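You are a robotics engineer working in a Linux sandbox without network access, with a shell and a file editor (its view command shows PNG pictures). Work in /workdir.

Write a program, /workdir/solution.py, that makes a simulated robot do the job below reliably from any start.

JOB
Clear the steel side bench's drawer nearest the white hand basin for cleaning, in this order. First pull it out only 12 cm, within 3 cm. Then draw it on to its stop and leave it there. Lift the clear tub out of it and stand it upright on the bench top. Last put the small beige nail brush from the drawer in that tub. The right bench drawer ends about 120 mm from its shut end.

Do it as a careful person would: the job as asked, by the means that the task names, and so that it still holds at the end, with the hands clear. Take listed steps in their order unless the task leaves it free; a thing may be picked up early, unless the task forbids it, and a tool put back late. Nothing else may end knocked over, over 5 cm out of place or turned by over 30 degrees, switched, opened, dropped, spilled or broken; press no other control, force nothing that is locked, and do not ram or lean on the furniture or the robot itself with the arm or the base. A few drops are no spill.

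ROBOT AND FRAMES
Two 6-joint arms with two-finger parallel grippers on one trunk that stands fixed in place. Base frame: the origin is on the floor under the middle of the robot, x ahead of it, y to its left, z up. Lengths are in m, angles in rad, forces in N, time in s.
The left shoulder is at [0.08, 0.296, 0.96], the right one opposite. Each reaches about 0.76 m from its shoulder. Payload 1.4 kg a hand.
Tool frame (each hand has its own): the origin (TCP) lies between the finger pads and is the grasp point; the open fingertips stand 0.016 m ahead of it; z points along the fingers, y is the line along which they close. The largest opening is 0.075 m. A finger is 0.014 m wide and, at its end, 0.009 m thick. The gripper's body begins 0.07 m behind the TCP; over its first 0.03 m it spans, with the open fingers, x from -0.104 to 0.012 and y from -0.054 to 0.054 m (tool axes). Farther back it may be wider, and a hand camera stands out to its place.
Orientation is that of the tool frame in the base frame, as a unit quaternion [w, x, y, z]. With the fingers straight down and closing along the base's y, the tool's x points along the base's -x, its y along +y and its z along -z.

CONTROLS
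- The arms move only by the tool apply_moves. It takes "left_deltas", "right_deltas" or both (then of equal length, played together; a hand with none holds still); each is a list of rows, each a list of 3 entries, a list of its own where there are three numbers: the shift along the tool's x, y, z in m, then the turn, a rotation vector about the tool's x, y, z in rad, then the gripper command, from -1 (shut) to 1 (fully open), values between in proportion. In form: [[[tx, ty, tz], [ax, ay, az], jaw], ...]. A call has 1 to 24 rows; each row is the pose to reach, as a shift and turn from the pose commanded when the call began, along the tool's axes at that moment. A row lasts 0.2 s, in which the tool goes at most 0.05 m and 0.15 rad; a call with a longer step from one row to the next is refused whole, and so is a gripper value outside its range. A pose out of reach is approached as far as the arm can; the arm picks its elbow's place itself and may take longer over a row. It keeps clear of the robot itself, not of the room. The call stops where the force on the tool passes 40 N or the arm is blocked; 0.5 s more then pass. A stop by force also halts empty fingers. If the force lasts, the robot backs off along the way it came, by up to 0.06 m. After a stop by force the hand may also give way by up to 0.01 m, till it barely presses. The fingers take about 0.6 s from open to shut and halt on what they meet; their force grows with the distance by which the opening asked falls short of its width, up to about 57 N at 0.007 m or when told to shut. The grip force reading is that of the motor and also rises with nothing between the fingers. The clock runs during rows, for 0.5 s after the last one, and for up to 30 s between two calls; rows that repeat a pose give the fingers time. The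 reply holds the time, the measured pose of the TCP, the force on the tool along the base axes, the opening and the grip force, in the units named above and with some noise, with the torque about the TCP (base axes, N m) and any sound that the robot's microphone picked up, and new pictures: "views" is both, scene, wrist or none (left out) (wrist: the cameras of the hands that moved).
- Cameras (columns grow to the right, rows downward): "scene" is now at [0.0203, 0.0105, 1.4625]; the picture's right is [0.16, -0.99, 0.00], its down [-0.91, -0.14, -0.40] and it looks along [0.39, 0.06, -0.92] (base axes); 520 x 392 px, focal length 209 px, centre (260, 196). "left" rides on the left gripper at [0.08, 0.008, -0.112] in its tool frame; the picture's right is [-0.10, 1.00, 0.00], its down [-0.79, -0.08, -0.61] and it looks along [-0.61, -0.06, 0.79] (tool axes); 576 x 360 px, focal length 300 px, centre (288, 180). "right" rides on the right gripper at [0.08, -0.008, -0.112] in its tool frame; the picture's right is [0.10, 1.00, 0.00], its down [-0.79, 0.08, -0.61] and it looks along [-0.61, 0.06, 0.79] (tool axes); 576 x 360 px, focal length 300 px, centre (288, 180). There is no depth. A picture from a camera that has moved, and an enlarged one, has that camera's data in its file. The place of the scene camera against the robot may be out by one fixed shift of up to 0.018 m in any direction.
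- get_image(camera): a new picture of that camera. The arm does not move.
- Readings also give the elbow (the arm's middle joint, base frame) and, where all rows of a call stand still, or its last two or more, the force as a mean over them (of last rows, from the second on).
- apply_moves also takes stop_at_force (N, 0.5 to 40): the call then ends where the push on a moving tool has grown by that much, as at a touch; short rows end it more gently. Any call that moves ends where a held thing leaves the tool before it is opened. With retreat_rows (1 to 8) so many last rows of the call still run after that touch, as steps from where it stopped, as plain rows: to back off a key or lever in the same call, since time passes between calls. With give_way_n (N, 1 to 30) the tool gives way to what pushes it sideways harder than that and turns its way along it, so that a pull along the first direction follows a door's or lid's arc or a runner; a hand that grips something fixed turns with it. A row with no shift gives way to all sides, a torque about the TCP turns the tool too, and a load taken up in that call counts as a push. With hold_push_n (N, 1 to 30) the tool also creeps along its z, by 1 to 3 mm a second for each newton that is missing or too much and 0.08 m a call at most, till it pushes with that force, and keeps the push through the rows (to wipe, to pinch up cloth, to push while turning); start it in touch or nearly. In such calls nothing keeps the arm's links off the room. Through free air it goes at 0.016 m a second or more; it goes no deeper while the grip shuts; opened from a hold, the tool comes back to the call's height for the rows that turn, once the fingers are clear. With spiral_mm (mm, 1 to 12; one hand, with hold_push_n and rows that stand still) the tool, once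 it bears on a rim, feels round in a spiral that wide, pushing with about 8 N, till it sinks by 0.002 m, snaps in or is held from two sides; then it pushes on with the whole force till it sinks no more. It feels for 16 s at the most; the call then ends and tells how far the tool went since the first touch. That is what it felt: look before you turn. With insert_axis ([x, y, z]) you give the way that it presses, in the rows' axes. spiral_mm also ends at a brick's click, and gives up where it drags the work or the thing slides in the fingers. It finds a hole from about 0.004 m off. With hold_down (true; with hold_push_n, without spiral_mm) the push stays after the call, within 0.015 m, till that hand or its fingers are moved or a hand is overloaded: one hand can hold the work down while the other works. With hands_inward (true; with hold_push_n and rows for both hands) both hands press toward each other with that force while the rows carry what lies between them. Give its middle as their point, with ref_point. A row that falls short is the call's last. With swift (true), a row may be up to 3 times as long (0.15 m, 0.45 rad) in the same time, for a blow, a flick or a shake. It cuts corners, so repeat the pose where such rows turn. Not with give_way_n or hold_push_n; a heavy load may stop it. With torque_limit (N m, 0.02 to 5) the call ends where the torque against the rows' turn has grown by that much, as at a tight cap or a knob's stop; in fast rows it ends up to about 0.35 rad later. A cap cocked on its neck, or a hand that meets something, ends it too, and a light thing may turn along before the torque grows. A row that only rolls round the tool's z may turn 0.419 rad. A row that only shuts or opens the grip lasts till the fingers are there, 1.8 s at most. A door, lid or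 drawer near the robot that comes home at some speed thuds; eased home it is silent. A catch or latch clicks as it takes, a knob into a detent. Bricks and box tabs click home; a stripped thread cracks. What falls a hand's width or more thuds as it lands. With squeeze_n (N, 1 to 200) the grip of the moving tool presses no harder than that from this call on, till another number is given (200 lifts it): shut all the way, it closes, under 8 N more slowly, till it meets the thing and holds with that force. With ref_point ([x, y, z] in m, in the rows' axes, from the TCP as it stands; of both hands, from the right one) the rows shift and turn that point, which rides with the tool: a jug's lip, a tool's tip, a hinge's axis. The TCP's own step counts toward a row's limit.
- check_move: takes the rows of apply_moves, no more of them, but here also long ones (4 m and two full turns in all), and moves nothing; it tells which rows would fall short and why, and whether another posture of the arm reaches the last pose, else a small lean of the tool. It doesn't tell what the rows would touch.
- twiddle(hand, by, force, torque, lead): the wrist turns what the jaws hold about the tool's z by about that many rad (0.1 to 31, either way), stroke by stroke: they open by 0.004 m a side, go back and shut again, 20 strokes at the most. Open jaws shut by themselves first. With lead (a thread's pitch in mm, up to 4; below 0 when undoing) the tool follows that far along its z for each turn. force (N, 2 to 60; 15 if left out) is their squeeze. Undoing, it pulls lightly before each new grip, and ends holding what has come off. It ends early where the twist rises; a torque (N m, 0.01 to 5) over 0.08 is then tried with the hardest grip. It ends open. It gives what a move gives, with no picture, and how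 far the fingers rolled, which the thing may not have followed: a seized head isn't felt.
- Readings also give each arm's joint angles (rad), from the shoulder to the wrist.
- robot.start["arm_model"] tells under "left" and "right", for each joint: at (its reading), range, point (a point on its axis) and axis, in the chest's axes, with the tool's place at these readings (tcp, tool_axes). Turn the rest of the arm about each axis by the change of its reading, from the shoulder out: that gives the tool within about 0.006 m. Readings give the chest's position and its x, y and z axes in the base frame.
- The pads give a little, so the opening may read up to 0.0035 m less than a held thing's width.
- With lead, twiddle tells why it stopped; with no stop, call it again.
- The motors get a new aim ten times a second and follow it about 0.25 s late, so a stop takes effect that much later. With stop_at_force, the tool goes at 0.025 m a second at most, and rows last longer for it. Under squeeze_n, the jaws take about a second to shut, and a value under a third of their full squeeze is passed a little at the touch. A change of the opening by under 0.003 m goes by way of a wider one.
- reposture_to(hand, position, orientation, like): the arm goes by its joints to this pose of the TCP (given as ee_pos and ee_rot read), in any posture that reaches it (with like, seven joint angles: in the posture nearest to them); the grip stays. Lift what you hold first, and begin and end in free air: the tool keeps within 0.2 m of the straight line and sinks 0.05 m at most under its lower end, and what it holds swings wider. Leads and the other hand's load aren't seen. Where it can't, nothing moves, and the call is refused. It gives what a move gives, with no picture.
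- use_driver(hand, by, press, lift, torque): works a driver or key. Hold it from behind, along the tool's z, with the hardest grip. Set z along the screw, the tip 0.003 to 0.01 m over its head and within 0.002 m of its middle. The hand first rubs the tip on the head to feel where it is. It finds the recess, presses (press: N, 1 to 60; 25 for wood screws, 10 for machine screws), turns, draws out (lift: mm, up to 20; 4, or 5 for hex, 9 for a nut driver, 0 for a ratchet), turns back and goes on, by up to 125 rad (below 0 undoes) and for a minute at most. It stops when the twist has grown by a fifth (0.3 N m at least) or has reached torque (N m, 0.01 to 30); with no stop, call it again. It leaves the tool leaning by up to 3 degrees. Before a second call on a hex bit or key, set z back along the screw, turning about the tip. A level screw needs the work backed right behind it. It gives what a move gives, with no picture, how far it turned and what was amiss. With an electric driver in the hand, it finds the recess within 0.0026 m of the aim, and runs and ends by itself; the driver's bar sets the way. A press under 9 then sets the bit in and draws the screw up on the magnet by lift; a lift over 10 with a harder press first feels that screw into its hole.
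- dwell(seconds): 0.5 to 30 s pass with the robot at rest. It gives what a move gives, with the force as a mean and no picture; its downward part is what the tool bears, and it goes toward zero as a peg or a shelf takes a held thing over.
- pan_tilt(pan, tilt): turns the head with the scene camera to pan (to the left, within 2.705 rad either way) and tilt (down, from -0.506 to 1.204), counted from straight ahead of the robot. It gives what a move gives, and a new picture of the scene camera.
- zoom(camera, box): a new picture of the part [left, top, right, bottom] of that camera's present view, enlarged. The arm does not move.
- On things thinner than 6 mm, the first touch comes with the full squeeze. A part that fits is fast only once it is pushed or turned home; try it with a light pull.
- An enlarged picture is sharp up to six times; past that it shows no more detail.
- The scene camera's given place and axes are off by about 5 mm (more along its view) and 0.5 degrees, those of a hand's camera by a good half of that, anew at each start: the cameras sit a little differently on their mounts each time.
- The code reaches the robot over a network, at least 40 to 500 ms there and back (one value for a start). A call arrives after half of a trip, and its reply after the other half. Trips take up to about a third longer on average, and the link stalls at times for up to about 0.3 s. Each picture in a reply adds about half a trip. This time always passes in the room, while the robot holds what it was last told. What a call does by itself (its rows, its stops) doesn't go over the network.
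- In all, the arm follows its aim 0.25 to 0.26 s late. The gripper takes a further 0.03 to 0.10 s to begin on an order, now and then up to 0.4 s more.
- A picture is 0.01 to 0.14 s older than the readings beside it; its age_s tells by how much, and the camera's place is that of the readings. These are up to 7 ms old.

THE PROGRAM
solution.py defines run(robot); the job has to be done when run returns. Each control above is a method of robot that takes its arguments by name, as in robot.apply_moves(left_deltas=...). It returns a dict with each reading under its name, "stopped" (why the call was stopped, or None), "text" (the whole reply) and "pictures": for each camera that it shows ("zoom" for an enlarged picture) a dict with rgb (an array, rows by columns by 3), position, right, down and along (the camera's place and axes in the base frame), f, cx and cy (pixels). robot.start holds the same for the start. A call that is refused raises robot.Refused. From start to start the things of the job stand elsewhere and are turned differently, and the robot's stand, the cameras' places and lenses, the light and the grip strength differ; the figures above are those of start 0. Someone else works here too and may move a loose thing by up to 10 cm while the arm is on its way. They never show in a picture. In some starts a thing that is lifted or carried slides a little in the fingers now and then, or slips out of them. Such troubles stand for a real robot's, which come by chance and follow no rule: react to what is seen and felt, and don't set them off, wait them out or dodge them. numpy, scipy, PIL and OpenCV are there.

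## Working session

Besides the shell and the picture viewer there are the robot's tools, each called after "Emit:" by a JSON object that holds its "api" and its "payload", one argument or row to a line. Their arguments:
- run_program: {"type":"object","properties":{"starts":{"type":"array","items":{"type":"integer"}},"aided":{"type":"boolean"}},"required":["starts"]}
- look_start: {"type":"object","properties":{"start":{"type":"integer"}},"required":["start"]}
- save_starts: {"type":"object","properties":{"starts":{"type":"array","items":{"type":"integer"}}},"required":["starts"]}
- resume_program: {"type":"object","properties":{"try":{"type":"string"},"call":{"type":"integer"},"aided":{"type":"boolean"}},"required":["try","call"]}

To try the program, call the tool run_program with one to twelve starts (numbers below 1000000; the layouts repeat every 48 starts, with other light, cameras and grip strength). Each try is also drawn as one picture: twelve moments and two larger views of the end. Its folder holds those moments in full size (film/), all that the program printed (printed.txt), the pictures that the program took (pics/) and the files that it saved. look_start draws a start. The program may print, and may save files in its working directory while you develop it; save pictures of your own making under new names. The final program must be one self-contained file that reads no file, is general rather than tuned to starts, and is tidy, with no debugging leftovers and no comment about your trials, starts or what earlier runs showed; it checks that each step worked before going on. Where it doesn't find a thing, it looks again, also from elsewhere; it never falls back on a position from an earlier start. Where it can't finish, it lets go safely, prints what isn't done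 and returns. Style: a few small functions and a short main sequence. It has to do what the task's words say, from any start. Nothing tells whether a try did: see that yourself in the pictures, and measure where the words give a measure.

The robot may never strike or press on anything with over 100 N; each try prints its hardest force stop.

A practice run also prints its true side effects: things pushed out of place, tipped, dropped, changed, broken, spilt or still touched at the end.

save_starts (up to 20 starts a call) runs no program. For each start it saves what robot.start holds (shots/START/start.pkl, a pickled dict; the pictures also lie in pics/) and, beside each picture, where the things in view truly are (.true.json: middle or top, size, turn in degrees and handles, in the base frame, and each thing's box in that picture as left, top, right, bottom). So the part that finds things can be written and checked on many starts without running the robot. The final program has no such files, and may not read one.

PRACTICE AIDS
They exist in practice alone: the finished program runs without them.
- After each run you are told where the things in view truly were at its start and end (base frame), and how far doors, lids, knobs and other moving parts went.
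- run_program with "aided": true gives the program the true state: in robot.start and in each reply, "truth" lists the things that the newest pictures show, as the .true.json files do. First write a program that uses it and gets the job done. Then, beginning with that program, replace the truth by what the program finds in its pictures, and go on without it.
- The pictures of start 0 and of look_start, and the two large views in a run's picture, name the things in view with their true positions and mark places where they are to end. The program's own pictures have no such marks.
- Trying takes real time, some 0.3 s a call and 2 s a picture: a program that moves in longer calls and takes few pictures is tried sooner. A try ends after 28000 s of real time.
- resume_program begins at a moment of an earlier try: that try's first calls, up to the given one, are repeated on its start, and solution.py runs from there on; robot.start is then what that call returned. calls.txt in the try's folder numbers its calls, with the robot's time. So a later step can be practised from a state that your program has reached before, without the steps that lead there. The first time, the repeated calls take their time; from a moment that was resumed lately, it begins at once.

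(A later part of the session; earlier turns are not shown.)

```bash
cd /workdir; cat src/e_plan.py src/f_steps.py
```

```text
# ---------------------------------------------------------------- choosing the grasps

DOWNWARD = np.diag([-1.0, 1.0, -1.0])
HANDLE_OPENING, TUB_OPENING, BRUSH_OPENING, RELEASE_OPENING, DRAG_OPENING = 0.04, 0.055, 0.06, 0.05, 0.004
RIM = outline(TUB, TUB_CORNER, 4)[0]
BRUSH_CORE = stack(np.linspace(-0.032, 0.032, 5), 0, BRUSH_HEIGHT / 2)

Plan = namedtuple("Plan", "cost arm values")


def pointing(yaw, tilt, lean=0.0):
    """Tool axes with the fingers down, tilted toward the heading yaw and leant across it."""
    return about(UP, yaw) @ about(U, lean) @ about(V, -tilt) @ DOWNWARD


def standing(u, v, z, yaw):
    return Pose(stack(u, v, z), about(UP, yaw))


def hover(grasp):
    return grasp.back(0.06) + 0.05 * UP


def raised(pose):
    return pose + np.maximum(TOP + 0.07 - pose.place[..., 2:], 0) * UP


def way_cost(arm, first, last, count, balls, wish=0.02, **changes):
    return arm.cost(first.line(last, np.linspace(0, 1, count)), balls, wish, **changes).max(0)


def best_of(arms, cost, ranges, count=2000):
    """The arm and the parameters that cost least."""
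    found = [(arm, *search(lambda *values: cost(arm, *values), ranges, count)) for arm in arms]
    return min((Plan(least, arm, values) for arm, least, values in found), key=lambda plan: plan.cost)


def safe(plan, what):
    require(plan.cost < 20, f"there is no safe way to {what}")
    return plan.arm, plan.values


def plan_pull(arms, first, last):
    """The arm, and its grasp on the shut drawer's handle, for a pull between two travels."""
    def grasp(pitch, yaw, along):
        axes = about(U, np.pi / 2 - pitch) @ about(V, yaw) @ DOWNWARD
        return Pose(stack(along, 0, HANDLE), axes).back(0.006)

    def cost(arm, pitch, yaw, along):
        held, balls = grasp(pitch, yaw, along), hand_balls(HANDLE_OPENING)[2:]
        start, end = held + -first * V, held + -(last + 0.015) * V
        return (way_cost(arm, start.back(0.1), start, 3, balls, out=first) + arm.cost(start.back(0.1), balls, out=first)
                + way_cost(arm, end, end.back(0.035), 2, balls, out=last)
                + (pitch - 0.44) ** 2 + yaw ** 2 + 10 * np.abs(along) + 0.5 * (arm.side == "left"))

    arm, values = safe(best_of(arms, cost, [(0.2, 0.8), (-0.7, 0.7), (-0.022, 0.022)], 800), "pull the drawer")
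    return arm, grasp(*values)


def plan_survey(arm, point):
    """A pose from which the hand's camera looks down on a point, past the fingers."""
    def pose(heading, tilt, distance):
        return Pose(point, pointing(arm.bearing(point) + heading, tilt)) @ Pose(stack(0.35 * distance - 0.08, 0, 0.112 - distance))

    def cost(heading, tilt, distance):
        return (arm.cost(pose(heading, tilt, distance), hand_balls(0.075), 0.06)
                + heading ** 2 + (tilt - 0.2) ** 2 + 3 * np.abs(distance - 0.33))

    return pose(*search(cost, [(-0.8, 0.8), (-0.2, 0.9), (0.25, 0.5)], 400)[1])


def wall_grasp(wall, tilt, depth):
    """A pinch on the middle of a wall, in the tub's frame: four headings, each with a left and a right wall."""
    quarter, side = np.floor(wall) % 4, np.where(wall < 4, 1, -1)
    across = np.where(quarter % 2, TUB[0], TUB[1]) - FLANGE / 2
    along = depth * (np.tan(tilt) - 1 / np.tan(tilt + 0.585)) / 2
    return Pose(axes=about(UP, quarter * np.pi / 2)) @ Pose(stack(along, side * across, TUB_HEIGHT - depth), pointing(0.0, tilt))


def tub_way(tub, held, goal, tip):
    """The tub's poses on its way: clear of the bench top's edge, up, over its goal, and down on one edge of its foot."""
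    reach = tub.points(RIM)[..., 1]
    shift = np.maximum(FACE - TRAVEL + 0.035 - reach.min(-1), 0) - np.maximum(reach.max(-1) - EDGE + 0.025, 0)
    free = tub + stack(0, shift * (tub.place[..., 2] < WALL), 0.014)
    down = goal @ Pose(stack(0, 0, 0.06 * np.abs(np.sin(tip))), turn(-stack(tip) * held.axes[..., 1]))
    lift = np.where(goal.place[..., 2] < WALL, 0.02, 0.045)
    return free, free + stack(0, 0, goal.place[..., 2] + lift - free.place[..., 2]), down + stack(0, 0, lift), down


def carry_cost(arm, tub, grip, goal, tip):
    """The cost of taking the tub with this grip, carrying it to a goal and letting it go there."""
    held, opened, shut = wall_grasp(*grip), hand_balls(TUB_OPENING), hand_balls(FLANGE)
    free, high, over, down = tub_way(tub, held, goal, tip)
    rims = high.line(over, np.linspace(0.4, 1, 3)).points(RIM)
    rims[-1], rims[..., 2] = goal.points(RIM), goal.place[..., 2:] + TUB_HEIGHT
    return (way_cost(arm, hover(tub @ held), tub @ held, 3, opened, tub=tub)
            + np.maximum(arm.cost(free @ held, shut), way_cost(arm, high @ held, over @ held, 4, shut))
            + way_cost(arm, down @ held, hover(down @ held), 3, opened, tub=goal)
            + shortfall(arm.room.gap(rims).min((0, -1)), 0.045) + 40 * (0.035 - grip[2]) + 5 * tip ** 2)


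def plan_tub(arms, tub, brush):
    """The arm, its grasp and the tub's way: to the bench top or, where that is too far, first along the drawer."""
    grips = [(0, 7.999), (0, 1.1), (0.014, 0.035)]
    on_top = [(-0.25, 0.03), (0.07, 0.25), (-1.2, 1.2), (-0.3, 0.45)]
    in_drawer = [(-0.09, 0.09), (-0.22, -0.07), (-1, 1)]

    def goal(arm, wall, u, v, heading):
        return standing(u, v, TOP, arm.bearing(stack(u, v, TOP)) + heading - np.floor(wall) * np.pi / 2)

    def direct(arm, start, *values):
        grip, (u, v, heading, tip) = values[:3], values[3:]
        nearest = np.min([other.distance(stack(u, v, TOP)) for other in arms], 0)
        return (carry_cost(arm, start, grip, goal(arm, grip[0], u, v, heading), tip)
                + shortfall(v - 0.045, 0.09) + 4 * (nearest - 0.6))

    def spot(arm, u, v, heading):
        return standing(u, v, FLOOR, arm.bearing(stack(u, v, FLOOR)) + heading)

    def later(arm, u, v, heading, side, *values):
        stage = spot(arm, u, v, heading)
        spare = beyond_flange(stage.inverse().points(brush.points(BRUSH_CORE))).min(-1)
        walls = arm.room.gap((stage + TUB_HEIGHT * UP).points(RIM)).min(-1)
        return direct(arm, stage, 4.0 * (side > 0), *values) + shortfall(spare, 0.025) + shortfall(walls, 0.025)

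    def staged(arm, u, v, heading, quarter, *grip):
        stage = spot(second.arm, u, v, heading + np.floor(quarter) * np.pi / 2)
        return np.hypot(carry_cost(arm, tub, grip, stage, 0 * u), later(second.arm, u, v, heading, *second.values[3:]))

    best = best_of(arms, lambda arm, *values: direct(arm, tub, *values), grips + on_top, 3000)
    if best.cost > 2 and brush and tub.place[2] < WALL:
        second = best_of(arms, later, in_drawer + [(-1, 1)] + grips[1:] + on_top, 3000)
        first = best_of(arms, staged, in_drawer + [(0, 3.999)] + grips, 4000)
        if first.cost + 0.7 < best.cost:
            arm, (u, v, heading, quarter, *grip) = safe(first, "move the tub")
            return arm, wall_grasp(*grip), TUB_OPENING, spot(second.arm, u, v, heading + np.floor(quarter) * np.pi / 2), 0.0
    arm, values = safe(best, "move the tub")
    return arm, wall_grasp(*values[:3]), TUB_OPENING, goal(arm, values[0], *values[3:6]), values[6]


def brush_balls(held):
    """Balls that fill the brush, in the frame of the tool that holds it so."""
    return np.c_[held.inverse().points(BRUSH_CORE), np.full(len(BRUSH_CORE), 0.019)]


def plan_release(arm, load, tub):
    """The plan, with a pose in the tub's frame, that holds the brush lowest over the tub's floor."""
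    balls = np.r_[hand_balls(RELEASE_OPENING), load]

    def pose(yaw, tilt, lean, x, y, z):
        axes = pointing(yaw, tilt, lean)
        return Pose(stack(x, y, z) - axes @ load[:, :3].mean(0), axes)

    def cost(arm, *values):
        local = pose(*values)
        brush = local.points(load[:, :3])
        return (way_cost(arm, tub @ local, tub @ local + 0.08 * UP, 4, balls, tub=tub)
                + shortfall(-beyond_flange(brush).max(-1) - FLANGE - 0.015, 0.025)
                + shortfall(brush[..., 2].min(-1) - 0.019, 0.012) + 25 * (values[5] - 0.03) + 0.3 * values[2] ** 2)

    ranges = [(-np.pi, np.pi), (-0.3, 1.5), (-0.6, 0.6), (-0.04, 0.04), (-0.04, 0.04), (0.025, 0.13)]
    plan = best_of([arm], cost, ranges, 3000)
    return plan._replace(values=pose(*plan.values))


def plan_drag(arms, brush, shift):
    """The plan, with a pose in the brush's frame, that has the fingertips just over its back to drag it so far."""
    def touch(yaw, tilt, lean):
        return Pose((0, 0, BRUSH_HEIGHT + 0.008), pointing(yaw, tilt, lean)).back(0.016)

    def cost(arm, yaw, tilt, lean):
        over, balls = brush @ touch(yaw, tilt, lean), hand_balls(DRAG_OPENING)
        return way_cost(arm, hover(over), over, 4, balls) + arm.cost(over + shift, balls) + 2 * (tilt ** 2 + lean ** 2)

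    plan = best_of(arms, cost, [(-np.pi, np.pi), (-0.6, 0.8), (-0.5, 0.5)])
    return plan._replace(values=touch(*plan.values))


def plan_brush(arms, brush, tub, limit):
    """The arm and its grasp across the brush or, where that costs over the limit, a drag clear of the drawer's walls."""
    def grasp(side, skew, tilt, lean, along, height):
        return standing(0, 0, 0, np.pi * (side > 0)) @ Pose(stack(along, 0, height + 0.015 * np.abs(lean)), pointing(skew, tilt, lean))

    def cost(arm, side, skew, tilt, lean, along, height):
        held, balls = brush @ grasp(side, skew, tilt, lean, along, height), hand_balls(BRUSH_OPENING)
        end = np.clip(0.3 * (arm.distance(tub.place) - 0.6), 0, 0.025)
        return (way_cost(arm, hover(held), held, 4, balls) + way_cost(arm, hover(held), raised(hover(held)), 3, balls)
                + 8 * skew ** 2 + 0.3 * tilt ** 2 + 3 * lean ** 2 + 600 * (along - end) ** 2 + 40 * (height - 0.022))

    ranges = [(-1, 1), (-0.3, 0.3), (-0.6, 1.0), (-0.5, 0.5), (-0.033, 0.033), (0.022, 0.032)]
    plans = [best_of([arm], cost, ranges, 3000) for arm in arms]
    totals = [plan.cost + plan_release(plan.arm, brush_balls(grasp(*plan.values)), tub).cost for plan in plans]
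    best, inward = plans[np.argmin(totals)], np.clip(brush.place, (-0.085, -0.21, 0), (0.085, -0.1, 1)) - brush.place
    if best.cost > limit and brush.place[2] < WALL and norm(inward) > 0.015:
        return *safe(plan_drag(arms, brush, inward), "drag the brush"), DRAG_OPENING, inward
    arm, values = safe(best, "take the brush")
    return arm, grasp(*values), BRUSH_OPENING, None


# ---------------------------------------------------------------- the job

Thing = namedtuple("Thing", "name finder symmetry")
THE_TUB, THE_BRUSH = Thing("the tub", tub_in, np.pi / 2), Thing("the brush", brush_in, np.pi)
SEEN, ATTEMPTS = 0.33, 10


class Worker:
    """The robot at the bench, with what it knows of the room."""

    MIDDLES = {FLOOR: np.array([0, -0.14, 0.74]), TOP: np.array([-0.1, 0.2, 0.88])}

    def __init__(self, robot):
        self.robot, self.head, self.mishaps = robot, Head(robot), 0
        self.room = Room(self.head.find_bench())
        self.arms = [Arm(robot, side, self.room) for side in ("left", "right")]

    def rest(self, but=None):
        for arm in self.arms:
            if arm is not but:
                arm.rest()

    def let_go(self):
        for arm in self.arms:
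            for _ in range(3 if arm.busy else 0):
                with suppress(Failed, self.robot.Refused):
                    arm.let_go()
                    break

    def overview(self, floor):
        return self.head.look(self.room, self.arms, self.MIDDLES[floor], 0.36 if floor < WALL else 0.5)

    def survey(self, arm, point):
        self.rest(but=arm)
        arm.opening = 0.075
        arm.travel(plan_survey(arm, point))
        return arm.look()

    def find(self, thing):
        """The thing's pose in the drawer or on the bench top, seen by the head or else from a hand, or None."""
        self.rest()
        for arm in (None, *self.arms):
            found = [thing.finder(self.survey(arm, middle) if arm else self.overview(floor), floor)
                     for floor, middle in self.MIDDLES.items()]
            score, pose = max(found, key=lambda entry: entry[0])
            if score > SEEN:
                return pose
        return None

    def check_unmoved(self, thing, pose, arm):
        """Makes sure that neither the hand's camera nor the head now sees the thing elsewhere."""
        floor = pose.place[2]
        score, new = max(thing.finder(arm.look(), floor), thing.finder(self.overview(floor), floor), key=lambda entry: entry[0])
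        require(score < SEEN or followed(thing, pose, new)[1] < 0.025, f"{thing.name} was moved")

    def approach(self, thing, pose, plan):
        """Has a close look at a thing and puts the open fingers round it. Returns its pose and the plan."""
        for _ in range(3):
            arm, grasp, opening, *way = plan(pose)
            score, new = thing.finder(self.survey(arm, pose.place + 0.04 * UP), pose.place[2])
            pose, moved = followed(thing, pose, new if score > SEEN else pose)
            if moved < 0.01:
                break
        require(moved < 0.02, f"{thing.name} did not stay in its place")
        arm.opening = opening
        arm.travel(hover(pose @ grasp))
        self.check_unmoved(thing, pose, arm)
        arm.move(hover(pose @ grasp), within=0.004)
        arm.move(pose @ grasp, within=0.004)
        return pose, arm, *way


def followed(thing, old, new):
    """The new pose, turned as little from the old one as the thing's symmetry allows, and how far apart they are."""
    shift, twist = old.offset(new)
    yaw = wrap(twist[2], thing.symmetry)
    return old.moved(shift, yaw * UP), norm(shift) + 0.06 * abs(yaw)


def pull_drawer(worker, goal):
    """True if the drawer stands at this travel; otherwise pulls it there."""
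    room = worker.room
    worker.rest()
    if room.out > 0:
        shown, out = drawer_in(worker.overview(FLOOR))
        if shown > 25:
            room.out = min(out, TRAVEL)
    if abs(room.out - goal) < (0.008 if goal == TRAVEL else 0.02):
        return True
    arm, grasp = plan_pull(worker.arms, room.out, goal)
    handle = grasp + -room.out * V
    arm.opening = HANDLE_OPENING
    arm.travel(handle.back(0.1))
    arm.look()
    arm.move(handle.back(0.05))
    arm.look()
    arm.move(handle.back(0.04), within=0.003)
    arm.move(handle)
    arm.take(0.005, 0.017, "the handle")
    shut = arm.pose + room.out * V
    room.out = goal
    arm.move(shut + -goal * V, within=None if goal == TRAVEL else 0.005)
    for _ in range(12 if goal == TRAVEL else 0):
        before = arm.pose
        arm.move(before + -0.007 * V)
        if (before.place - arm.pose.place) @ V < 0.003:
            break
    require(arm.width > 0.005, "the handle slipped from the fingers")
    arm.release(HANDLE_OPENING)
    arm.move(arm.pose.back(0.035))
    return False


def stand_tub(worker):
    """True if the tub stands on the bench top; otherwise carries it there, or a stage toward it."""
    room = worker.room
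    room.tub = tub = worker.find(THE_TUB)
    require(tub, "the tub was not found upright")
    if tub.place[2] > WALL and tub.place[1] > 0.06:
        return True
    room.tub, brush = None, None
    if tub.place[2] < WALL:
        brush = worker.find(THE_BRUSH)
        worker.rest()
        room.clutter = Clutter(worker.overview(TOP))
    tub, arm, goal, tip = worker.approach(THE_TUB, tub, lambda pose: plan_tub(worker.arms, pose, brush))
    arm.take(0.001, 0.025, "the tub")
    held = tub.inverse() @ arm.pose
    free, high, over, down = (pose @ held for pose in tub_way(tub, held, goal, tip))
    arm.lift(sag=0.03)
    arm.move(free)
    arm.move(high, 0.02, within=0.015)
    arm.move(over, 0.02, within=0.01)
    arm.settle(down)
    arm.release(TUB_OPENING)
    room.tub = goal
    arm.move(hover(arm.pose))
    return False


def carry_brush(worker, arm, brush, tub):
    """Takes the brush that lies between the fingers and lets it go low inside the tub."""
    arm.take(0.025, 0.045, "the brush")
    arm.load = brush_balls(brush.inverse() @ arm.pose)
    release = tub @ safe(plan_release(arm, arm.load, tub), "put the brush in the tub")[1]
    arm.lift()
    arm.move(hover(arm.pose))
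    arm.move(raised(arm.pose), 0.02)
    arm.travel(release + 0.08 * UP)
    worker.check_unmoved(THE_TUB, tub, arm)
    arm.move(release + 0.08 * UP, within=0.004)
    arm.move(release, within=0.008)
    arm.release(RELEASE_OPENING)
    arm.move(arm.pose + 0.09 * UP)


def put_brush(worker):
    """True if the brush lies in the tub on the bench top; otherwise puts it there."""
    if not stand_tub(worker):
        return False
    tub, brush = worker.room.tub, worker.find(THE_BRUSH)
    require(brush, "the brush was not found")
    if brush.place[2] > WALL and beyond_flange((tub.inverse() @ brush).place) < 0.005:
        return True
    limit = 3 / (1 + worker.mishaps)
    brush, arm, drag = worker.approach(THE_BRUSH, brush, lambda pose: plan_brush(worker.arms, pose, tub, limit))
    if drag is None:
        carry_brush(worker, arm, brush, tub)
    else:
        arm.move(arm.pose + -0.022 * UP)
        arm.move(arm.pose + drag)
        arm.release(DRAG_OPENING)
        arm.move(hover(arm.pose))
    return False


def until_done(worker, what, step, *arguments):
    """Repeats a step until it sees its work done, letting go safely after each mishap."""
    for _ in range(ATTEMPTS):
        try:
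            if step(worker, *arguments):
                return
        except (Failed, worker.robot.Refused) as mishap:
            print(f"Trouble while trying to {what}: {mishap}")
            worker.mishaps += 1
            worker.let_go()
    with suppress(Failed, worker.robot.Refused):
        worker.rest()
    raise Failed(f"could not {what}, nor do what comes after")


def run(robot):
    try:
        worker = Worker(robot)
        until_done(worker, "pull the drawer out 12 cm", pull_drawer, FIRST_PULL)
        until_done(worker, "draw the drawer to its stop", pull_drawer, TRAVEL)
        until_done(worker, "stand the tub on the bench top", stand_tub)
        until_done(worker, "put the brush in the tub", put_brush)
        until_done(worker, "leave the drawer at its stop", pull_drawer, TRAVEL)
        print("Done.")
    except (Failed, robot.Refused) as reason:
        print("Not done:", reason)
```

```bash
cd /workdir; ls dev runs; cat dev/build.sh; cat dev/s.sh; cat dev/d.sh; cat dev/debug*.py 2>/dev/null | head -150
```

```text
dev:
ba.pkl
ba.py
ba2.py
ba3.py
ba4.py
ba5.py
build.sh
common.py
d.sh
debug.py
e1.py
e2.py
e3.py
e4.py
e5.py
ev.py
g.py
g2.py
lib0.py
lib1.py
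lm.py
mont.py
reach.py
regs.py
s.sh
src.py
summ.py
t1.py
t10.py
t11.py
t12.py
t13.py
t14.py
t2.py
t3.py
t4.py
t5.py
t6.py
t7.py
t8.py
t9.py
tips.py
tr.py
views.pkl
vp.py
wv.py

runs:
002_start1
005_start0
006_start0
006_start1
007_start14
007_start19
007_start2
007_start20
007_start21
007_start26
007_start3
007_start36
007_start4
007_start42
007_start44
007_start5
008_start26
009_start14
009_start21
009_start26
009_start7
010_start14
011_start14
012_start14
013_start14
014_start0
014_start1
014_start19
014_start2
014_start26
014_start3
015_start44
016_start0
016_start19
016_start3
016_start44
017_start1
017_start10
017_start11
017_start12
017_start13
017_start14
017_start2
017_start5
017_start6
017_start7
017_start8
017_start9
018_start13
018_start2
018_start9
019_start15
019_start16
019_start17
019_start18
019_start20
019_start21
019_start22
019_start23
019_start24
019_start25
019_start26
019_start4
020_start27
020_start28
020_start29
020_start30
020_start31
020_start32
020_start33
020_start34
020_start35
020_start36
020_start37
020_start38
#!/bin/bash
cd /workdir
if [ "$1" = final ]; then cat src/[a-f]_*.py > solution.py; else cat src/[a-f]_*.py dev/debug.py > solution.py; fi
python3 -m py_compile solution.py && wc -l solution.py
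#!/bin/bash
# s.sh RUNNUMBER : one-line summaries
for d in /workdir/runs/$1_start*; do echo "== ${d##*/} T=$(grep -c 'stand_tub.take' $d/detail.txt) B=$(grep -c 'carry_brush.take' $d/detail.txt) P=$(grep -c 'pull_drawer.take' $d/detail.txt) t=$(tail -1 $d/detail.txt | cut -c1-5)"; grep -E 'TEXT' $d/detail.txt | cut -c1-160 | head -6; cat $d/printed.txt | cut -c1-160; done
#!/bin/bash
# d.sh run [from-pattern]
sed -n "/${2:-.}/,\$p" /workdir/runs/$1/detail.txt | cut -c1-200 | sed 's/pull_drawer/P/; s/stand_tub/T/; s/put_brush/B/; s/carry_brush/c/; s/approach/a/; s/  */ /g; s/\[ /[/g; s/ rows / /; s/ g 0 / /'


# ================================================================ debug add-on
import pickle, time, traceback, sys
np.set_printoptions(precision=3, suppress=True, linewidth=170)
LOG, TRUTH, STATE = [], {}, {}
BR = np.column_stack([unit(np.array([1., -1, 0])), unit(np.array([1., 1, 0])), UP])
def note(*a): print('%5.0f' % STATE.get('t', 0), *a, file=open('detail.txt', 'a'))
def yaw_of(p): return np.degrees(np.arctan2(p.axes[1, 0], p.axes[0, 0]))
def true_pose(name):
    t = TRUTH.get(name)
    if t is None or 'O' not in STATE: return None
    p = (np.array(t['centre']) - STATE['O']) @ BR; p[2] = t['foot_top_z'][0]
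    return Pose(p, about(UP, np.radians(t['yaw'] + 45)))
def caller():
    f = sys._getframe(2); names = []
    while f:
        if f.f_code.co_name not in ('call', 'wrapped', 'run', '_run', '<lambda>', '_play', '<module>', 'until_done', '_glide', '<listcomp>', 'best_of', '_grip') and f.f_code.co_filename == caller.__code__.co_filename: names.append(f.f_code.co_name)
        f = f.f_back
    return '.'.join(names[::-1])
class Spy:
    def __init__(s, robot): s.robot, s.start, s.Refused, s.n = robot, robot.start, robot.Refused, 0; s.take('start', robot.start)
    def take(s, name, r):
        STATE['t'] = r.get('t', STATE.get('t', 0))
        for t in r.get('truth', []) or []:
            TRUTH[t['name']] = t
            if t['name'] == 'right bench drawer' and 'O' not in STATE:
                STATE['O'] = (np.array(t['handles'][0]) + t['now'] * BR[:, 1]) * [1, 1, 0]
        LOG.append((name, r))
    def __getattr__(s, name):
        def call(**kw):
            r = getattr(s.robot, name)(**kw); s.n += 1; who = caller(); s.take(who, r)
            if name == 'apply_moves':
                side = [k for k in kw if k.endswith('deltas')][0][:-7]
                STATE['last'] = '#%d %s %s rows %d f %s w %.4f g %.0f %s' % (s.n, who, side[0], len(kw[side + '_deltas']), np.round(np.array(r[side + '_wrist_force']) @ BR).astype(int), r[side + '_width'], r[side + '_gripper_force'], r['stopped'] or '')
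                for l in r['text'].split('\n'):
                    if not l.startswith(('t:', 'left', 'right', 'chest', 'head', 'truth')): note('TEXT', l[:200])
            return r
        return call
def after(owner, name, fn):
    old = getattr(owner, name) if owner else globals()[name]
    def wrapped(*a, **k):
        r = old(*a, **k); fn(r, *a); return r
    setattr(owner, name, wrapped) if owner else globals().__setitem__(name, wrapped)
def show_find(name):
    def fn(r, view, floor, *a):
        t = true_pose(name)
        e = '' if t is None else 'err %s %.0f tilt %s' % (np.round(1000 * (r[1].place - t.place)), wrap(yaw_of(r[1]) - yaw_of(t), 180), TRUTH[name].get('tilt'))
        note('  find', name, 'head' if view.place[2] > 1.4 else 'hand', floor, '%.2f' % r[0], r[1].place, '%.0f' % yaw_of(r[1]), e)
    return fn
after(None, 'tub_in', show_find('clear tub')); after(None, 'brush_in', show_find('nail brush'))
THE_TUB, THE_BRUSH = THE_TUB._replace(finder=tub_in), THE_BRUSH._replace(finder=brush_in)
after(None, 'drawer_in', lambda r, *a: note('  drawer', np.round(r, 3), TRUTH.get('right bench drawer', {}).get('now')))
def show_reg(r, c, view, *a):
    note('  reg %.0f' % r, np.round(np.degrees(c.error[:-3]), 1), np.round(1000 * c.error[-3:]))
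    LOG[-1][1]['view'] = (view.place, view.axes, view)
after(Correction, 'register', show_reg)
def show_bench(r, *a):
    STATE['bench'] = r
    if 'O' in STATE: note('  bench err', np.round(1000 * (r.place - STATE['O']) @ BR), np.round(yaw_of(r) + 45, 2), 'base', (-STATE['O'] @ BR)[:2])
after(Head, 'find_bench', show_bench)
def held_note(a):
    if a.opening > 0 or a.width < 0.012: return ''
    n = 'nail brush' if a.width > 0.027 else 'clear tub'; t = TRUTH.get(n)
    if not t or 'O' not in STATE: return ''
    c = (np.array(t['centre']) - STATE['O']) @ BR
    return '| in hand %s foot %.3f tilt %s' % (np.round(1000 * (c - a.pose.place) @ a.pose.axes).astype(int), t['foot_top_z'][0], t['tilt'])
after(Arm, '_play', lambda r, a, *k: note(STATE['last'], 'at', a.pose.place, 'lag', np.round(1000 * (a.aim.place - a.reading.place)).astype(int), '%.0f' % np.degrees(norm(a.aim.offset(a.reading)[1])), held_note(a)))
_search = search
def search(cost, ranges, count=2000):
    t = time.time(); r = _search(cost, ranges, count); who = caller().split('.')[-1]
    if who != 'travel' or r[0] > 3: note('  search', who, '%.1f' % r[0], np.round(r[1], 3).tolist())
    return r
_Failed = Failed.__init__
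def _failed(s, *a): _Failed(s, *a); note('FAILED', *a)
Failed.__init__ = _failed
_run = run
def run(robot):
    try:
        _run(Spy(robot))
    except Exception:
        print(traceback.format_exc()[-700:])
    if TRUTH:
        t, b = true_pose('clear tub'), true_pose('nail brush')
        if t and b: print('END out', TRUTH['right bench drawer']['now'], 'tub', t.place, TRUTH['clear tub']['tilt'], 'brush', b.place - t.place)
    for n, r in LOG:
        if 'view' in r: r['view'] = r['view'][:2] + (r['view'][2].seen,)
    b = STATE.get('bench', Pose())
    pickle.dump(LOG + [('bench', {'bench': (b.place, b.axes)})], open('log.pkl', 'wb'))
```

```bash
cd /workdir; cat dev/ev.py; cat dev/tr.py; cat dev/wv.py; cat dev/src.py; cat dev/t5.py
```

```text
import sys,glob,re,pickle,numpy as np
sys.path.insert(0,'/workdir/dev')
np.set_printoptions(precision=3,suppress=True,linewidth=170)
BR=np.column_stack([np.array([1.,-1,0])/2**.5,np.array([1.,1,0])/2**.5,[0,0,1]])
for run in sorted(glob.glob('/workdir/runs/%s*'%sys.argv[1]),key=lambda r:int(r.split('start')[-1])):
    D=open(run+'/detail.txt').read().split('\n'); L=pickle.load(open(run+'/log.pkl','rb'))
    out=[run.split('start')[-1].ljust(3)]
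    # plan costs
    for what in ('plan_tub','plan_brush','plan_drag'):
        c=[float(l.split()[3]) for l in D if 'search '+what in l]
        if c: out.append(what[5]+':'+','.join('%.1f'%min(a,b) for a,b in zip(c[::2],c[1::2]))[:40])
    # slides
    seg=[];segs=[]
    for l in D:
        m=re.search(r'in hand \[(.*?)\] foot \S+ tilt (\S+)',l)
        if '.take' in l: seg=[];segs.append((l.split()[2][0]+l.split()[3],seg))
        if m: seg.append([float(x) for x in m.group(1).split()]+[float(m.group(2))])
    out.append(' '.join('%s%.0f/%.0f'%(n,np.linalg.norm(np.array(s)[:,:3]-s[0][:3],axis=1).max(),np.array(s)[:,3].max() if n[0]=='s' else 0) for n,s in segs if s))
    f=max(np.linalg.norm(r[s+'_wrist_force']) for n,r in L if 'left_wrist_force' in r for s in('left','right'))
    out.append('F%.0f'%f)
    last={}
    for i,(n,r) in enumerate(L):
        for t in r.get('truth',[]) or []:
            if t['name'] in('clear tub','nail brush') or 'drawer' not in t['name'] and 'centre' in t:
                c=np.array(t['centre'])@BR
                if t['name'] in last and np.linalg.norm(c-last[t['name']][0])>0.008 and 'pull_drawer' not in n and 'pull_drawer' not in L[last[t['name']][1]][0] and not (r.get('left_gripper_force',0)>20 or r.get('right_gripper_force',0)>20):
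                    out.append('[%d %s %s %s]'%(i,t['name'].split()[-1],'.'.join(n.split('.')[-2:]),np.round(1000*(c-last[t['name']][0])).astype(int).tolist()))
                last[t['name']]=(c,i)
    keys={k[:50] for n,r in L for k in r if re.search('reach|short|clear|block|sound',k)}
    print(' '.join(out),*keys)
"""tr.py run name [from to]: truth of a thing over the calls"""
exec(open('/workdir/dev/src.py').read())
L=C.load('runs/'+sys.argv[1]); O=C.origin(C.snum(sys.argv[1])); a,b=map(int,sys.argv[3:5]) if len(sys.argv)>3 else (0,999)
for i,(n,r) in enumerate(L):
    T=C.tr(r)
    if a<=i<=b and sys.argv[2] in T:
        t=T[sys.argv[2]]; print(i,n[-22:],np.round((np.array(t['centre'])-O)@C.BR,3),t['foot_top_z'],round(t['yaw']+45),t['tilt'])
"""wv.py cols scale run:idx,idx ... ; overlay of matched edges on logged views; no idx lists them"""
exec(open('/workdir/dev/src.py').read())
def logged(r):
    v=View(list(r['pictures'].values())[0]); v.place,v.axes,v.seen=r['view']; return v
def out_at(L,i):
    o=0
    for n,r in L[:i+1]:
        t=C.tr(r).get('right bench drawer')
        if t: o=t['now']
    return o
def draw(v,edges,segs=True):
    im=v.rgb[:,:,::-1].copy(); im=(255*(im/255.)**0.8).astype(np.uint8); im[v.seen==0]//=2
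    if segs:
        rays,_=v.segments(25)
        for a,b in v.pixel(v.place+rays): cv2.line(im,a.astype(int).tolist(),b.astype(int).tolist(),(255,128,0),1)
    for a,b in edges:
        P=a+np.linspace(0,1,300)[:,None]*(b-a); P=P[(P-v.place)@v.axes[:,2]>0.02]
        for p in v.pixel(P):
            if np.abs(p).max()<2000: cv2.circle(im,np.rint(p).astype(int).tolist(),1,(0,0,255),-1)
    return im
if __name__=='__main__':
    ims=[]
    for spec in sys.argv[3:]:
        run,_,idx=spec.partition(':'); L=C.load('runs/'+run)
        if not idx: print(run,[(i,n.split('.')[0][:10],list(r['pictures'])[0][0]) for i,(n,r) in enumerate(L) if 'view' in r]); continue
        for i in map(int,idx.split(',')):
            im=draw(logged(L[i][1]),visible_edges(logged(L[i][1]).place,out_at(L,i))); cv2.putText(im,'%s #%d'%(run,i),(3,14),0,0.5,(0,255,255),1)
            ims.append(cv2.resize(im,None,fx=float(sys.argv[2]),fy=float(sys.argv[2]),interpolation=cv2.INTER_AREA))
    if ims: montage(ims,int(sys.argv[1]),'view/a.png')
import os; os.environ['OPENBLAS_NUM_THREADS']='1'
import sys,pickle,json,time,glob; sys.path.insert(0,'/workdir/dev')
exec(''.join(open(f).read() for f in sorted(glob.glob('/workdir/src/[a-f]_*.py'))))
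import common as C
from mont import montage
class Fake:
    def __init__(s,start): s.start=start
def true_pose(T,name,O):
    t=T[name]; p=(np.array(t['centre'])-O)@C.BR; p[2]=t['foot_top_z'][0]
    return Pose(p,about(UP,np.radians(t['yaw']+45)))
def yaw_of(p): return np.degrees(np.arctan2(p.axes[1,0],p.axes[0,0]))
def perr(f,t): return '%.2f(%.0f,%.0f,%.0f)'%(f[0],*(1000*(f[1].place[:2]-t.place[:2])),wrap(yaw_of(f[1])-yaw_of(t),180))
exec(open('/workdir/dev/src.py').read())
_best=best_of
def best_of(arms,cost,ranges,count=2000):
    t=time.time(); found=[(*search(lambda *v:cost(arm,*v),ranges,count),arm) for arm in arms]
    least,values,arm=min(found,key=lambda e:e[0])
    print('   ',sys._getframe(1).f_code.co_name[5:],arm.side[0],np.round([f[0] for f in found],1),np.round(values,3).tolist(),'%.0fs'%(time.time()-t))
    return Plan(least,arm,values)
def safe(plan,what): return plan.arm,plan.values
def margins(arm,pose,balls,**ch):
    joints,spare,_=arm.chain.inverse(pose); play=np.minimum(joints-arm.chain.limits[:,0],arm.chain.limits[:,1]-joints)
    c,r=arm.balls(pose,balls); g=arm.room.gap(c,**ch)-r
    return 'gap %.0f(b%d) spare %.0f play %.2f(j%d)'%(1000*g.min(),g.argmin(),1000*spare,play.min(),play.argmin())
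def show_tub(arm,tub,held,goal,tip):
    free,high,over,down=tub_way(tub,held,goal,tip); o=hand_balls(TUB_OPENING)
    print('       pick',margins(arm,tub@held,o,tub=tub),'| high',margins(arm,high@held,o),'| down',margins(arm,down@held,o,tub=goal),'| up',margins(arm,hover(down@held),o,tub=goal),'| rim %.0f'%(1000*arm.room.gap((goal+0.1*UP).points(RIM)).min()))
def logged(r):
    v=View(list(r['pictures'].values())[0]); v.place,v.axes,v.seen=r['view']; return v
def setup(run):
    s=C.snum(run); L=C.load(run); O=C.origin(s); bench=Pose(*L[-1][1]['bench'])
    room=Room(bench); robot=Fake(L[0][1]); arms=[Arm(robot,x,room) for x in ('left','right')]; room.out=0.36
    T=[C.tr(r) for n,r in L if 'nail brush' in C.tr(r) and 'clear tub' in C.tr(r) and C.tr(r)['right bench drawer']['now']>0.35][0]
    tub=true_pose(T,'clear tub',O); brush=true_pose(T,'nail brush',O)
    room.clutter=Clutter(logged([r for n,r in L if 'view' in r and n.startswith('stand_tub.overview')][0]))
    print(s,np.round((-O@C.BR)[:2],2),tub.place[:2],round(yaw_of(tub)),brush.place[:2],round(yaw_of(brush)))
    return room,arms,tub,brush
if __name__=='__main__':
  for run in sys.argv[1:]:
    room,arms,tub,brush=setup('runs/'+run)
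    for _ in range(4):
        arm,held,_,goal,tip=plan_tub(arms,tub,brush); show_tub(arm,tub,held,goal,tip); tub=goal
        if tub.place[2]>WALL: break
    room.tub=goal
    arm,held,_,drag=plan_brush(arms,brush,goal,3); print(drag); print('       ',margins(arm,brush@held,hand_balls(BRUSH_OPENING))); load=brush_balls(held)
    rel=plan_release(arm,load,goal).values; print('       ',margins(arm,goal@rel,hand_balls(RELEASE_OPENING)),'brush z',np.round(rel.points(load[:,:3])[[0,-1],2],3))
```

```bash
cd /workdir; dev/d.sh 020_start38 'stand_tub.take' | head -30; echo; dev/d.sh 019_start4 'stand_tub.take' | grep -v -E 'reg |search|find' | head -40
```

```text
 151 #54 T.take r 5 f [-2 -2 3] w 0.0171 g 57 at [0.087 -0.246 0.755] lag [2 -8 -6] 2 | in hand [17 77 19] foot 0.680 tilt 1
 153 #55 T.lift r 6 f [1 0 -6] w 0.0170 g 56 at [0.078 -0.265 0.772] lag [11 12 22] 4 | in hand [19 75 20] foot 0.676 tilt 8
 154 #56 T.move r 4 f [0 0 -3] w 0.0170 g 57 at [0.088 -0.247 0.777] lag [11 13 15] 5 | in hand [18 74 21] foot 0.696 tilt 3
 158 #57 T.move r 16 f [0 -3 -5] w 0.0160 g 58 at [0.092 -0.24 0.97 ] lag [5 7 24] 5 | in hand [58 44 54] foot 0.810 tilt 26
 164 #58 T.move r 24 f [0 -10 0] w 0.0111 g 57 at [-0.044 0.007 1.023] lag [-26 22 -1] 8 
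 165 #59 T.move r 4 f [1 -4 2] w 0.0037 g 57 at [-0.093 0.044 1.025] lag [-8 -1 -29] 4 
 165 FAILED the hand met something on its way
 167 #60 let_go.let_go.release r 4 f [-1 -10 -5] w 0.0037 g 57 at [-0.091 0.045 1.026] lag [-1 0 -1] 1 
 169 #61 let_go.let_go.release r 5 f [1 2 1] w 0.0552 at [-0.091 0.044 1.026] lag [-1 0 -1] 0 
 172 TEXT heard: thud
 172 #62 let_go.let_go.move r 12 f [1 5 2] w 0.0552 at [-0.114 -0.003 1.093] lag [-1 -4 4] 0 
 178 #63 T.find.rest.rest.travel r 24 f [2 3 3] w 0.0552 at [0.116 -0.53 1.085] lag [-3 -1 0] 0 
 178 reg 219 [-0.8 -0. -0.1] [3. 13. -3.]
 178 find clear tub head 0.682 0.25 [-0.079 -0.269 0.682] 54 err [-32. -66. 21.] 1 tilt 78
 178 reg 152 [-0.8 -0. -0.1] [3. 13. -3.]
 178 find clear tub head 0.86 0.24 [0.274 -0.038 0.86 ] 120 err [321. 165. 199.] 67 tilt 78
 178 search plan_survey 0.0 [-0.01, 0.386, 0.329]
 187 #66 T.find.survey.travel l 20 f [-13 0 -3] w 0.0748 at [-0.115 -0.152 0.932] lag [1 3 -4] 1 
 187 reg 151 [0.1 -0.1 0. -0.3 1.9 0.2] [-3. -3. -1.]
 187 find clear tub hand 0.682 0.29 [-0.041 -0.311 0.682] 144 err [6. -108. 21.] -89 tilt 78
 187 search plan_survey 0.2 [0.006, 0.602, 0.33]
 193 #68 T.find.survey.travel l 14 f [-4 -3 -4] w 0.0748 at [-0.222 0.105 1.034] lag [1 2 6] 1 
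 193 reg 55 [-0.1 -0.6 -0. 0.3 1.7 0.2] [-1. -6. -4.]
 193 find clear tub hand 0.86 0.29 [0.268 0.184 0.86 ] 114 err [315. 387. 199.] 61 tilt 78
 198 #70 T.find.survey.rest.rest.travel l 13 f [1 3 4] w 0.0748 at [-0.53 0.113 1.083] lag [-2 0 2] 1 
 198 search plan_survey 0.0 [-0.011, 0.202, 0.33]
 203 #71 T.find.survey.travel r 16 f [-1 -4 -1] w 0.0749 at [-0.032 -0.212 0.948] lag [2 -1 -2] 1 
 203 reg 115 [-0.2 1.3 0.5 0.5 0.1 0.8] [3. 2. 6.]
 203 find clear tub hand 0.682 0.18 [-0.085 -0.129 0.682] 177 err [-38. 74. 21.] -56 tilt 78
 203 search plan_survey 0.5 [0.003, 0.9, 0.334]

 129 #52 T.take r 5 f [-1 -3 2] w 0.0172 g 52 at [0.088 -0.235 0.768] lag [0 -3 -5] 1 | in hand [33 86 20] foot 0.681 tilt 0
 131 #53 T.lift r 6 f [0 1 -6] w 0.0167 g 52 at [0.081 -0.25 0.787] lag [7 12 21] 4 | in hand [36 84 20] foot 0.677 tilt 7
 132 #54 T.move r 3 f [0 0 -3] w 0.0167 g 53 at [0.087 -0.235 0.79 ] lag [8 12 13] 5 | in hand [37 83 21] foot 0.693 tilt 3
 135 TEXT stopped in row 11 (right hand): the held thing left the tool; the commanded pose is now the measured one
 135 FAILED the right arm was stopped (stopped in row 11 (right hand): the held thing left the tool; the commanded pose is now the measured one)
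 136 #56 let_go.let_go.release r 1 f [0 1 1] w 0.0002 g 38 at [0.093 -0.222 0.92 ] lag [0 0 0] 0 
 139 #57 let_go.let_go.release r 5 f [0 0 0] w 0.0551 at [0.093 -0.222 0.92 ] lag [0 0 0] 0 
 142 #58 let_go.let_go.move r 13 f [1 -1 -2] w 0.0551 at [0.043 -0.22 0.991] lag [0 0 13] 2 
 190 #65 T.a.survey.travel r 15 f [-2 -4 0] w 0.0753 at [0.045 -0.245 0.926] lag [0 3 2] 0 
 196 #67 T.a.travel r 16 f [0 4 0] w 0.0553 at [0.042 -0.256 0.843] lag [0 1 6] 1 
 202 #70 T.a.move r 2 f [2 7 -1] w 0.0553 at [0.042 -0.254 0.846] lag [0 1 8] 1 
 205 #71 T.a.move r 13 f [-2 -3 2] w 0.0553 at [0.088 -0.259 0.772] lag [3 4 0] 1 
 206 #72 T.a.move r 2 f [-2 -6 3] w 0.0553 at [0.091 -0.257 0.763] lag [3 4 2] 1 
 208 #73 T.take r 5 f [-1 -1 3] w 0.0171 g 52 at [0.093 -0.252 0.765] lag [1 -1 0] 1 | in hand [34 79 14] foot 0.681 tilt 0
 210 #74 T.lift r 6 f [0 1 -6] w 0.0167 g 52 at [0.085 -0.269 0.784] lag [10 17 25] 5 | in hand [38 77 14] foot 0.677 tilt 7
 212 #75 T.move r 4 f [-2 -2 -1] w 0.0167 g 52 at [0.093 -0.25 0.787] lag [10 15 16] 5 | in hand [37 77 14] foot 0.698 tilt 2
 215 TEXT stopped in row 13 (right hand): the held thing left the tool; the commanded pose is now the measured one
 215 FAILED the right arm was stopped (stopped in row 13 (right hand): the held thing left the tool; the commanded pose is now the measured one)
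 216 #77 let_go.let_go.release r 1 f [0 0 1] w 0.0001 g 40 at [0.1 -0.235 0.948] lag [0 0 0] 0 
 219 #78 let_go.let_go.release r 5 f [0 0 2] w 0.0552 at [0.101 -0.235 0.947] lag [-1 0 1] 0 
 222 #79 let_go.let_go.move r 13 f [2 -1 -2] w 0.0552 at [0.05 -0.236 1.017] lag [0 0 14] 2 
 270 #86 T.a.survey.travel r 12 f [-5 -8 -2] w 0.0748 at [0.039 -0.272 0.928] lag [2 1 2] 0 
 276 #88 T.a.travel r 11 f [-5 -7 0] w 0.0549 at [0.01 -0.237 0.858] lag [1 3 -1] 0 
 282 #91 T.a.move r 1 f [0 0 0] w 0.0549 at [0.011 -0.236 0.854] lag [1 4 2] 0 
 285 #92 T.a.move r 14 f [-1 -1 2] w 0.0549 at [0.013 -0.229 0.751] lag [-1 1 -2] 0 
 286 #93 T.a.move r 1 f [2 4 0] w 0.0549 at [0.012 -0.232 0.745] lag [-1 2 0] 0 
 288 #94 T.take r 5 f [0 0 2] w 0.0167 g 52 at [0.016 -0.232 0.747] lag [-5 2 -2] 2 | in hand [-24 -77 18] foot 0.680 tilt 2
 290 #95 T.lift r 6 f [0 -1 -6] w 0.0166 g 52 at [0.002 -0.245 0.765] lag [9 15 25] 4 | in hand [-25 -75 20] foot 0.678 tilt 7
 292 #96 T.move r 4 f [1 -1 -2] w 0.0166 g 52 at [0.016 -0.221 0.772] lag [8 12 14] 3 | in hand [-23 -75 21] foot 0.700 tilt 3
 293 #97 T.move r 1 f [-2 -3 -1] w 0.0166 g 52 at [0.015 -0.224 0.769] lag [9 10 12] 3 | in hand [-24 -76 20] foot 0.698 tilt 2
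 295 #98 T.move r 7 f [-2 -9 -1] w 0.0166 g 52 at [-0.053 -0.171 0.766] lag [8 13 13] 3 | in hand [-22 -76 21] foot 0.695 tilt 2
 297 #99 T.settle r 6 f [-2 -8 0] w 0.0166 g 52 at [-0.055 -0.17 0.748] lag [1 2 -1] 0 | in hand [-22 -77 19] foot 0.680 tilt 2
 298 #100 T.release r 1 f [0 3 1] w 0.0166 g 52 at [-0.055 -0.169 0.748] lag [0 -1 0] 0 | in hand [-21 -77 19] foot 0.680 tilt 2
 301 #101 T.release r 5 f [0 -1 0] w 0.0545 at [-0.054 -0.17 0.749] lag [-1 0 -1] 0 
 305 #102 T.move r 14 f [1 2 -1] w 0.0545 at [-0.058 -0.179 0.845] lag [1 5 13] 2 
 332 #109 T.a.survey.travel r 18 f [-3 -8 -2] w 0.0744 at [-0.023 -0.206 0.924] lag [2 3 3] 0 
 337 #111 T.a.travel r 11 f [1 8 -2] w 0.0545 at [0.003 -0.219 0.841] lag [1 4 10] 1 
 337 FAILED the tub was moved
 342 #114 let_go.let_go.release r 2 f [0 1 0] w 0.0545 at [0.001 -0.216 0.836] lag [1 2 3] 0 
 344 #115 let_go.let_go.release r 5 f [-1 2 0] w 0.0545 at [0.001 -0.216 0.836] lag [1 2 3] 0 
```

```bash
cd /workdir; python3 dev/ev.py 019; python3 dev/ev.py 020; python3 dev/ev.py 017
```

```text
4   t:1.8,2.5,1.8,1.8,4.2,1.9,1.8,1.7,2.0 b:0.3 sr5/7 sr4/7 sr4/7 sr17/20 pr8/0 F17 [111 tub approach.travel [43, 37, 0]] [140 tub stand_tub.release [4, 11, -18]] [168 brush carry_brush.release [13, 16, -49]]
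15  t:1.8,1.7 b:0.0 sr0/1 sr12/23 pl10/0 F20 [81 tub stand_tub.release [-4, 6, -23]] [111 brush carry_brush.release [12, 30, -47]]
16  t:12.3,10.1,10.1,7.3,10.0,10.0 b:1.2 sr6/5 sr10/23 pl14/0 F20 [84 tub stand_tub.release [8, 25, -21]] [84 bowl stand_tub.release [4, 9, 0]] [112 brush carry_brush.release [11, -2, -49]]
17  t:1.9 b:0.5 sr11/21 pr13/0 F15 [60 tub stand_tub.release [-3, 10, -20]] [88 brush carry_brush.release [6, 28, -49]]
18  t:1.7 b:10.7,0.3 d:0.0 sr24/22 pr8/0 F16 [61 tub stand_tub.release [-6, 9, -20]] [79 brush put_brush.move [4, 24, 0]] [109 brush carry_brush.release [-11, -6, -26]]
20  t:3.5,3.0,4.2 b:0.1,0.1 sr13/24 pr2/0 pr12/0 F19 [66 tub stand_tub.release [-7, 30, -21]] [113 brush carry_brush.release [3, 0, -28]] left hand out of reach, approached as far as the a
21  t:2.5,2.6,2.8 b:0.4 sr15/23 pr20/0 F15 [62 tub stand_tub.release [-5, 12, -23]] [88 brush carry_brush.release [18, 29, -50]]
22  t:3.1,0.6,0.6,0.6 b:0.4 sr4/6 sl8/5 pl5/0 F17 [113 brush carry_brush.release [16, 4, -52]] left hand out of reach, approached as far as the a
23  t:2.3,0.5,0.5,0.3,1.3 b:0.0 sr21/8 sr14/19 pl5/0 F14 [75 tub approach.travel [14, 92, 0]] [108 tub stand_tub.release [4, -1, -17]] [137 brush carry_brush.release [3, 8, -31]]
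24  t:1.3,1.5,1.8,1.4 b:1.0 sl6/6 pr8/0 F19 [120 brush carry_brush.release [-4, 34, -53]]
25  t:4.7,0.8,3.0,0.9 b:0.0 sr12/5 sl6/5 pl7/0 F15 [110 brush carry_brush.release [-11, 20, -44]]
26  t:1.1 b:0.1,0.1 sl9/5 pl5/0 F17 [90 brush carry_brush.release [1, 13, -46]]
27  t:1.0 b:0.1 sl8/4 pl10/0 F18 [89 brush carry_brush.release [2, 2, -40]]
28  t:1.7 b:0.0 sr10/18 pl6/0 F16 [59 tub stand_tub.release [8, 12, -17]] [87 brush carry_brush.release [20, 3, -41]]
29  t:3.3,3.7,3.7 b:0.5,0.4 sr16/11 pl9/0 F16 [61 tub stand_tub.release [7, 16, -12]] [93 brush carry_brush.release [-1, 1, -39]]
30  t:0.3 b:3.3,1.1 d:0.0 sl10/6 pl8/0 F16 [78 brush put_brush.move [8, 24, 1]] [105 brush carry_brush.release [-1, 6, -55]]
31  t:2.9,1.8,3.0,7.0,1.8,3.4,1.6 b:0.0 sl9/3 sr20/21 pr9/0 F25 [101 tub stand_tub.release [6, 2, -20]] [127 brush carry_brush.release [-25, 11, -53]]
32  t:1.7 b:2.9 sl15/10 pl7/0 F15 [62 tub stand_tub.release [4, -1, -10]] [90 brush carry_brush.release [0, -21, -72]]
33  t:1.3 b:0.3,0.2 sl4/7 pr18/0 F17 [92 brush carry_brush.release [11, 16, -58]]
34  t:1.4 b:3.5,2.2 d:0.0 sl9/8 pr10/0 F18 [94 brush carry_brush.release [15, 1, -74]]
35  t:1.3 b:0.0 sl5/7 pl7/0 F21 [88 brush carry_brush.release [16, 21, -37]]
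36  t:0.3 b:0.2 sl6/6 pl5/0 F18 [88 brush carry_brush.release [3, 18, -36]]
37  t:2.5,1.7,1.8 b:1.0,1.3,1.2,0.2,0.1,0.0 d:0.0,0.0 sr17/26 pr13/0 pr11/0 pl6/0 F18 [61 tub stand_tub.release [-8, 37, -22]] [164 brush let_go.release [1, -2, -10]] [177 brush approach.move [12, -54, 0]] [180 brush put_brush.move [11, -4, 0]] [198 brush put_brush.move [30, 4, 0]] [229 brush carry_brush.release [-21, 2, -54]]
38  t:4.3,4.1,4.3 sr63/26 F18 [61 tub let_go.release [-7, -27, -20]] [62 tub let_go.move [25, -187, -165]]
1   t:4.6,4.4,4.3 b:1.0 sr15/23 pl5/0 F16 [61 tub stand_tub.release [6, 23, -22]] [91 brush put_brush.release [11, 1, -27]]
2   t:1.8 b:1.7,2.0,1.7,2.0,1.7,2.0,1.9,2.0,1.6,2.0, sl8/6 pl3/0 F27 left hand out of reach, approached as far as the a
5   t:1.9 b:1.5 sr10/20 pr6/0 F14 [59 tub stand_tub.release [-1, 4, -17]] [87 brush put_brush.release [40, 9, -58]]
6   t:5.4,5.8,5.9 b:0.0 sr12/23 pl11/0 F13 [59 tub stand_tub.release [8, 6, -23]] [89 brush put_brush.release [23, 7, -30]]
7   t:2.3,2.0,2.0 b:0.2 sr10/25 pr9/0 F13 [61 tub stand_tub.release [-8, 28, -22]] [87 brush put_brush.release [5, -1, -48]]
8   t:7.5,2.3,3.4,2.6,1.9,2.1 b:0.0 sr9/5 sl7/9 pl7/0 F18 [85 tub stand_tub.release [0, 0, -8]] [114 brush put_brush.release [0, 33, -69]]
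9   t:1.8 b:8.3 sr10/20 pl14/0 F15 [59 tub stand_tub.release [-4, 8, -19]] [87 brush put_brush.release [5, 5, -38]]
10  t:3.6,0.8,1.0,0.8 b:0.0 sr23/2 sl14/6 pl13/0 F16 [111 brush put_brush.release [1, 16, -33]]
11  t:2.8,1.5,1.7,1.5 b:0.1 sr5/6 sl8/11 pl4/0 F16 [86 tub stand_tub.release [-1, 5, -12]] [114 brush put_brush.release [-35, 21, -50]]
12  t:4.0,4.0,4.0 b:0.7 sr7/20 pl8/0 F15 [59 tub stand_tub.release [7, 21, -20]] [88 brush put_brush.release [8, 6, -25]]
13  t:2.3,2.3,2.3 b:9.4,9.4,9.4,9.4,9.4,9.4,9.4,9.5 sr9/22 F21 [60 tub stand_tub.release [-4, 13, -20]]
14  t:1.0 b:0.6 sl7/6 pr16/0 F17 [90 brush put_brush.release [8, 1, -18]]
```

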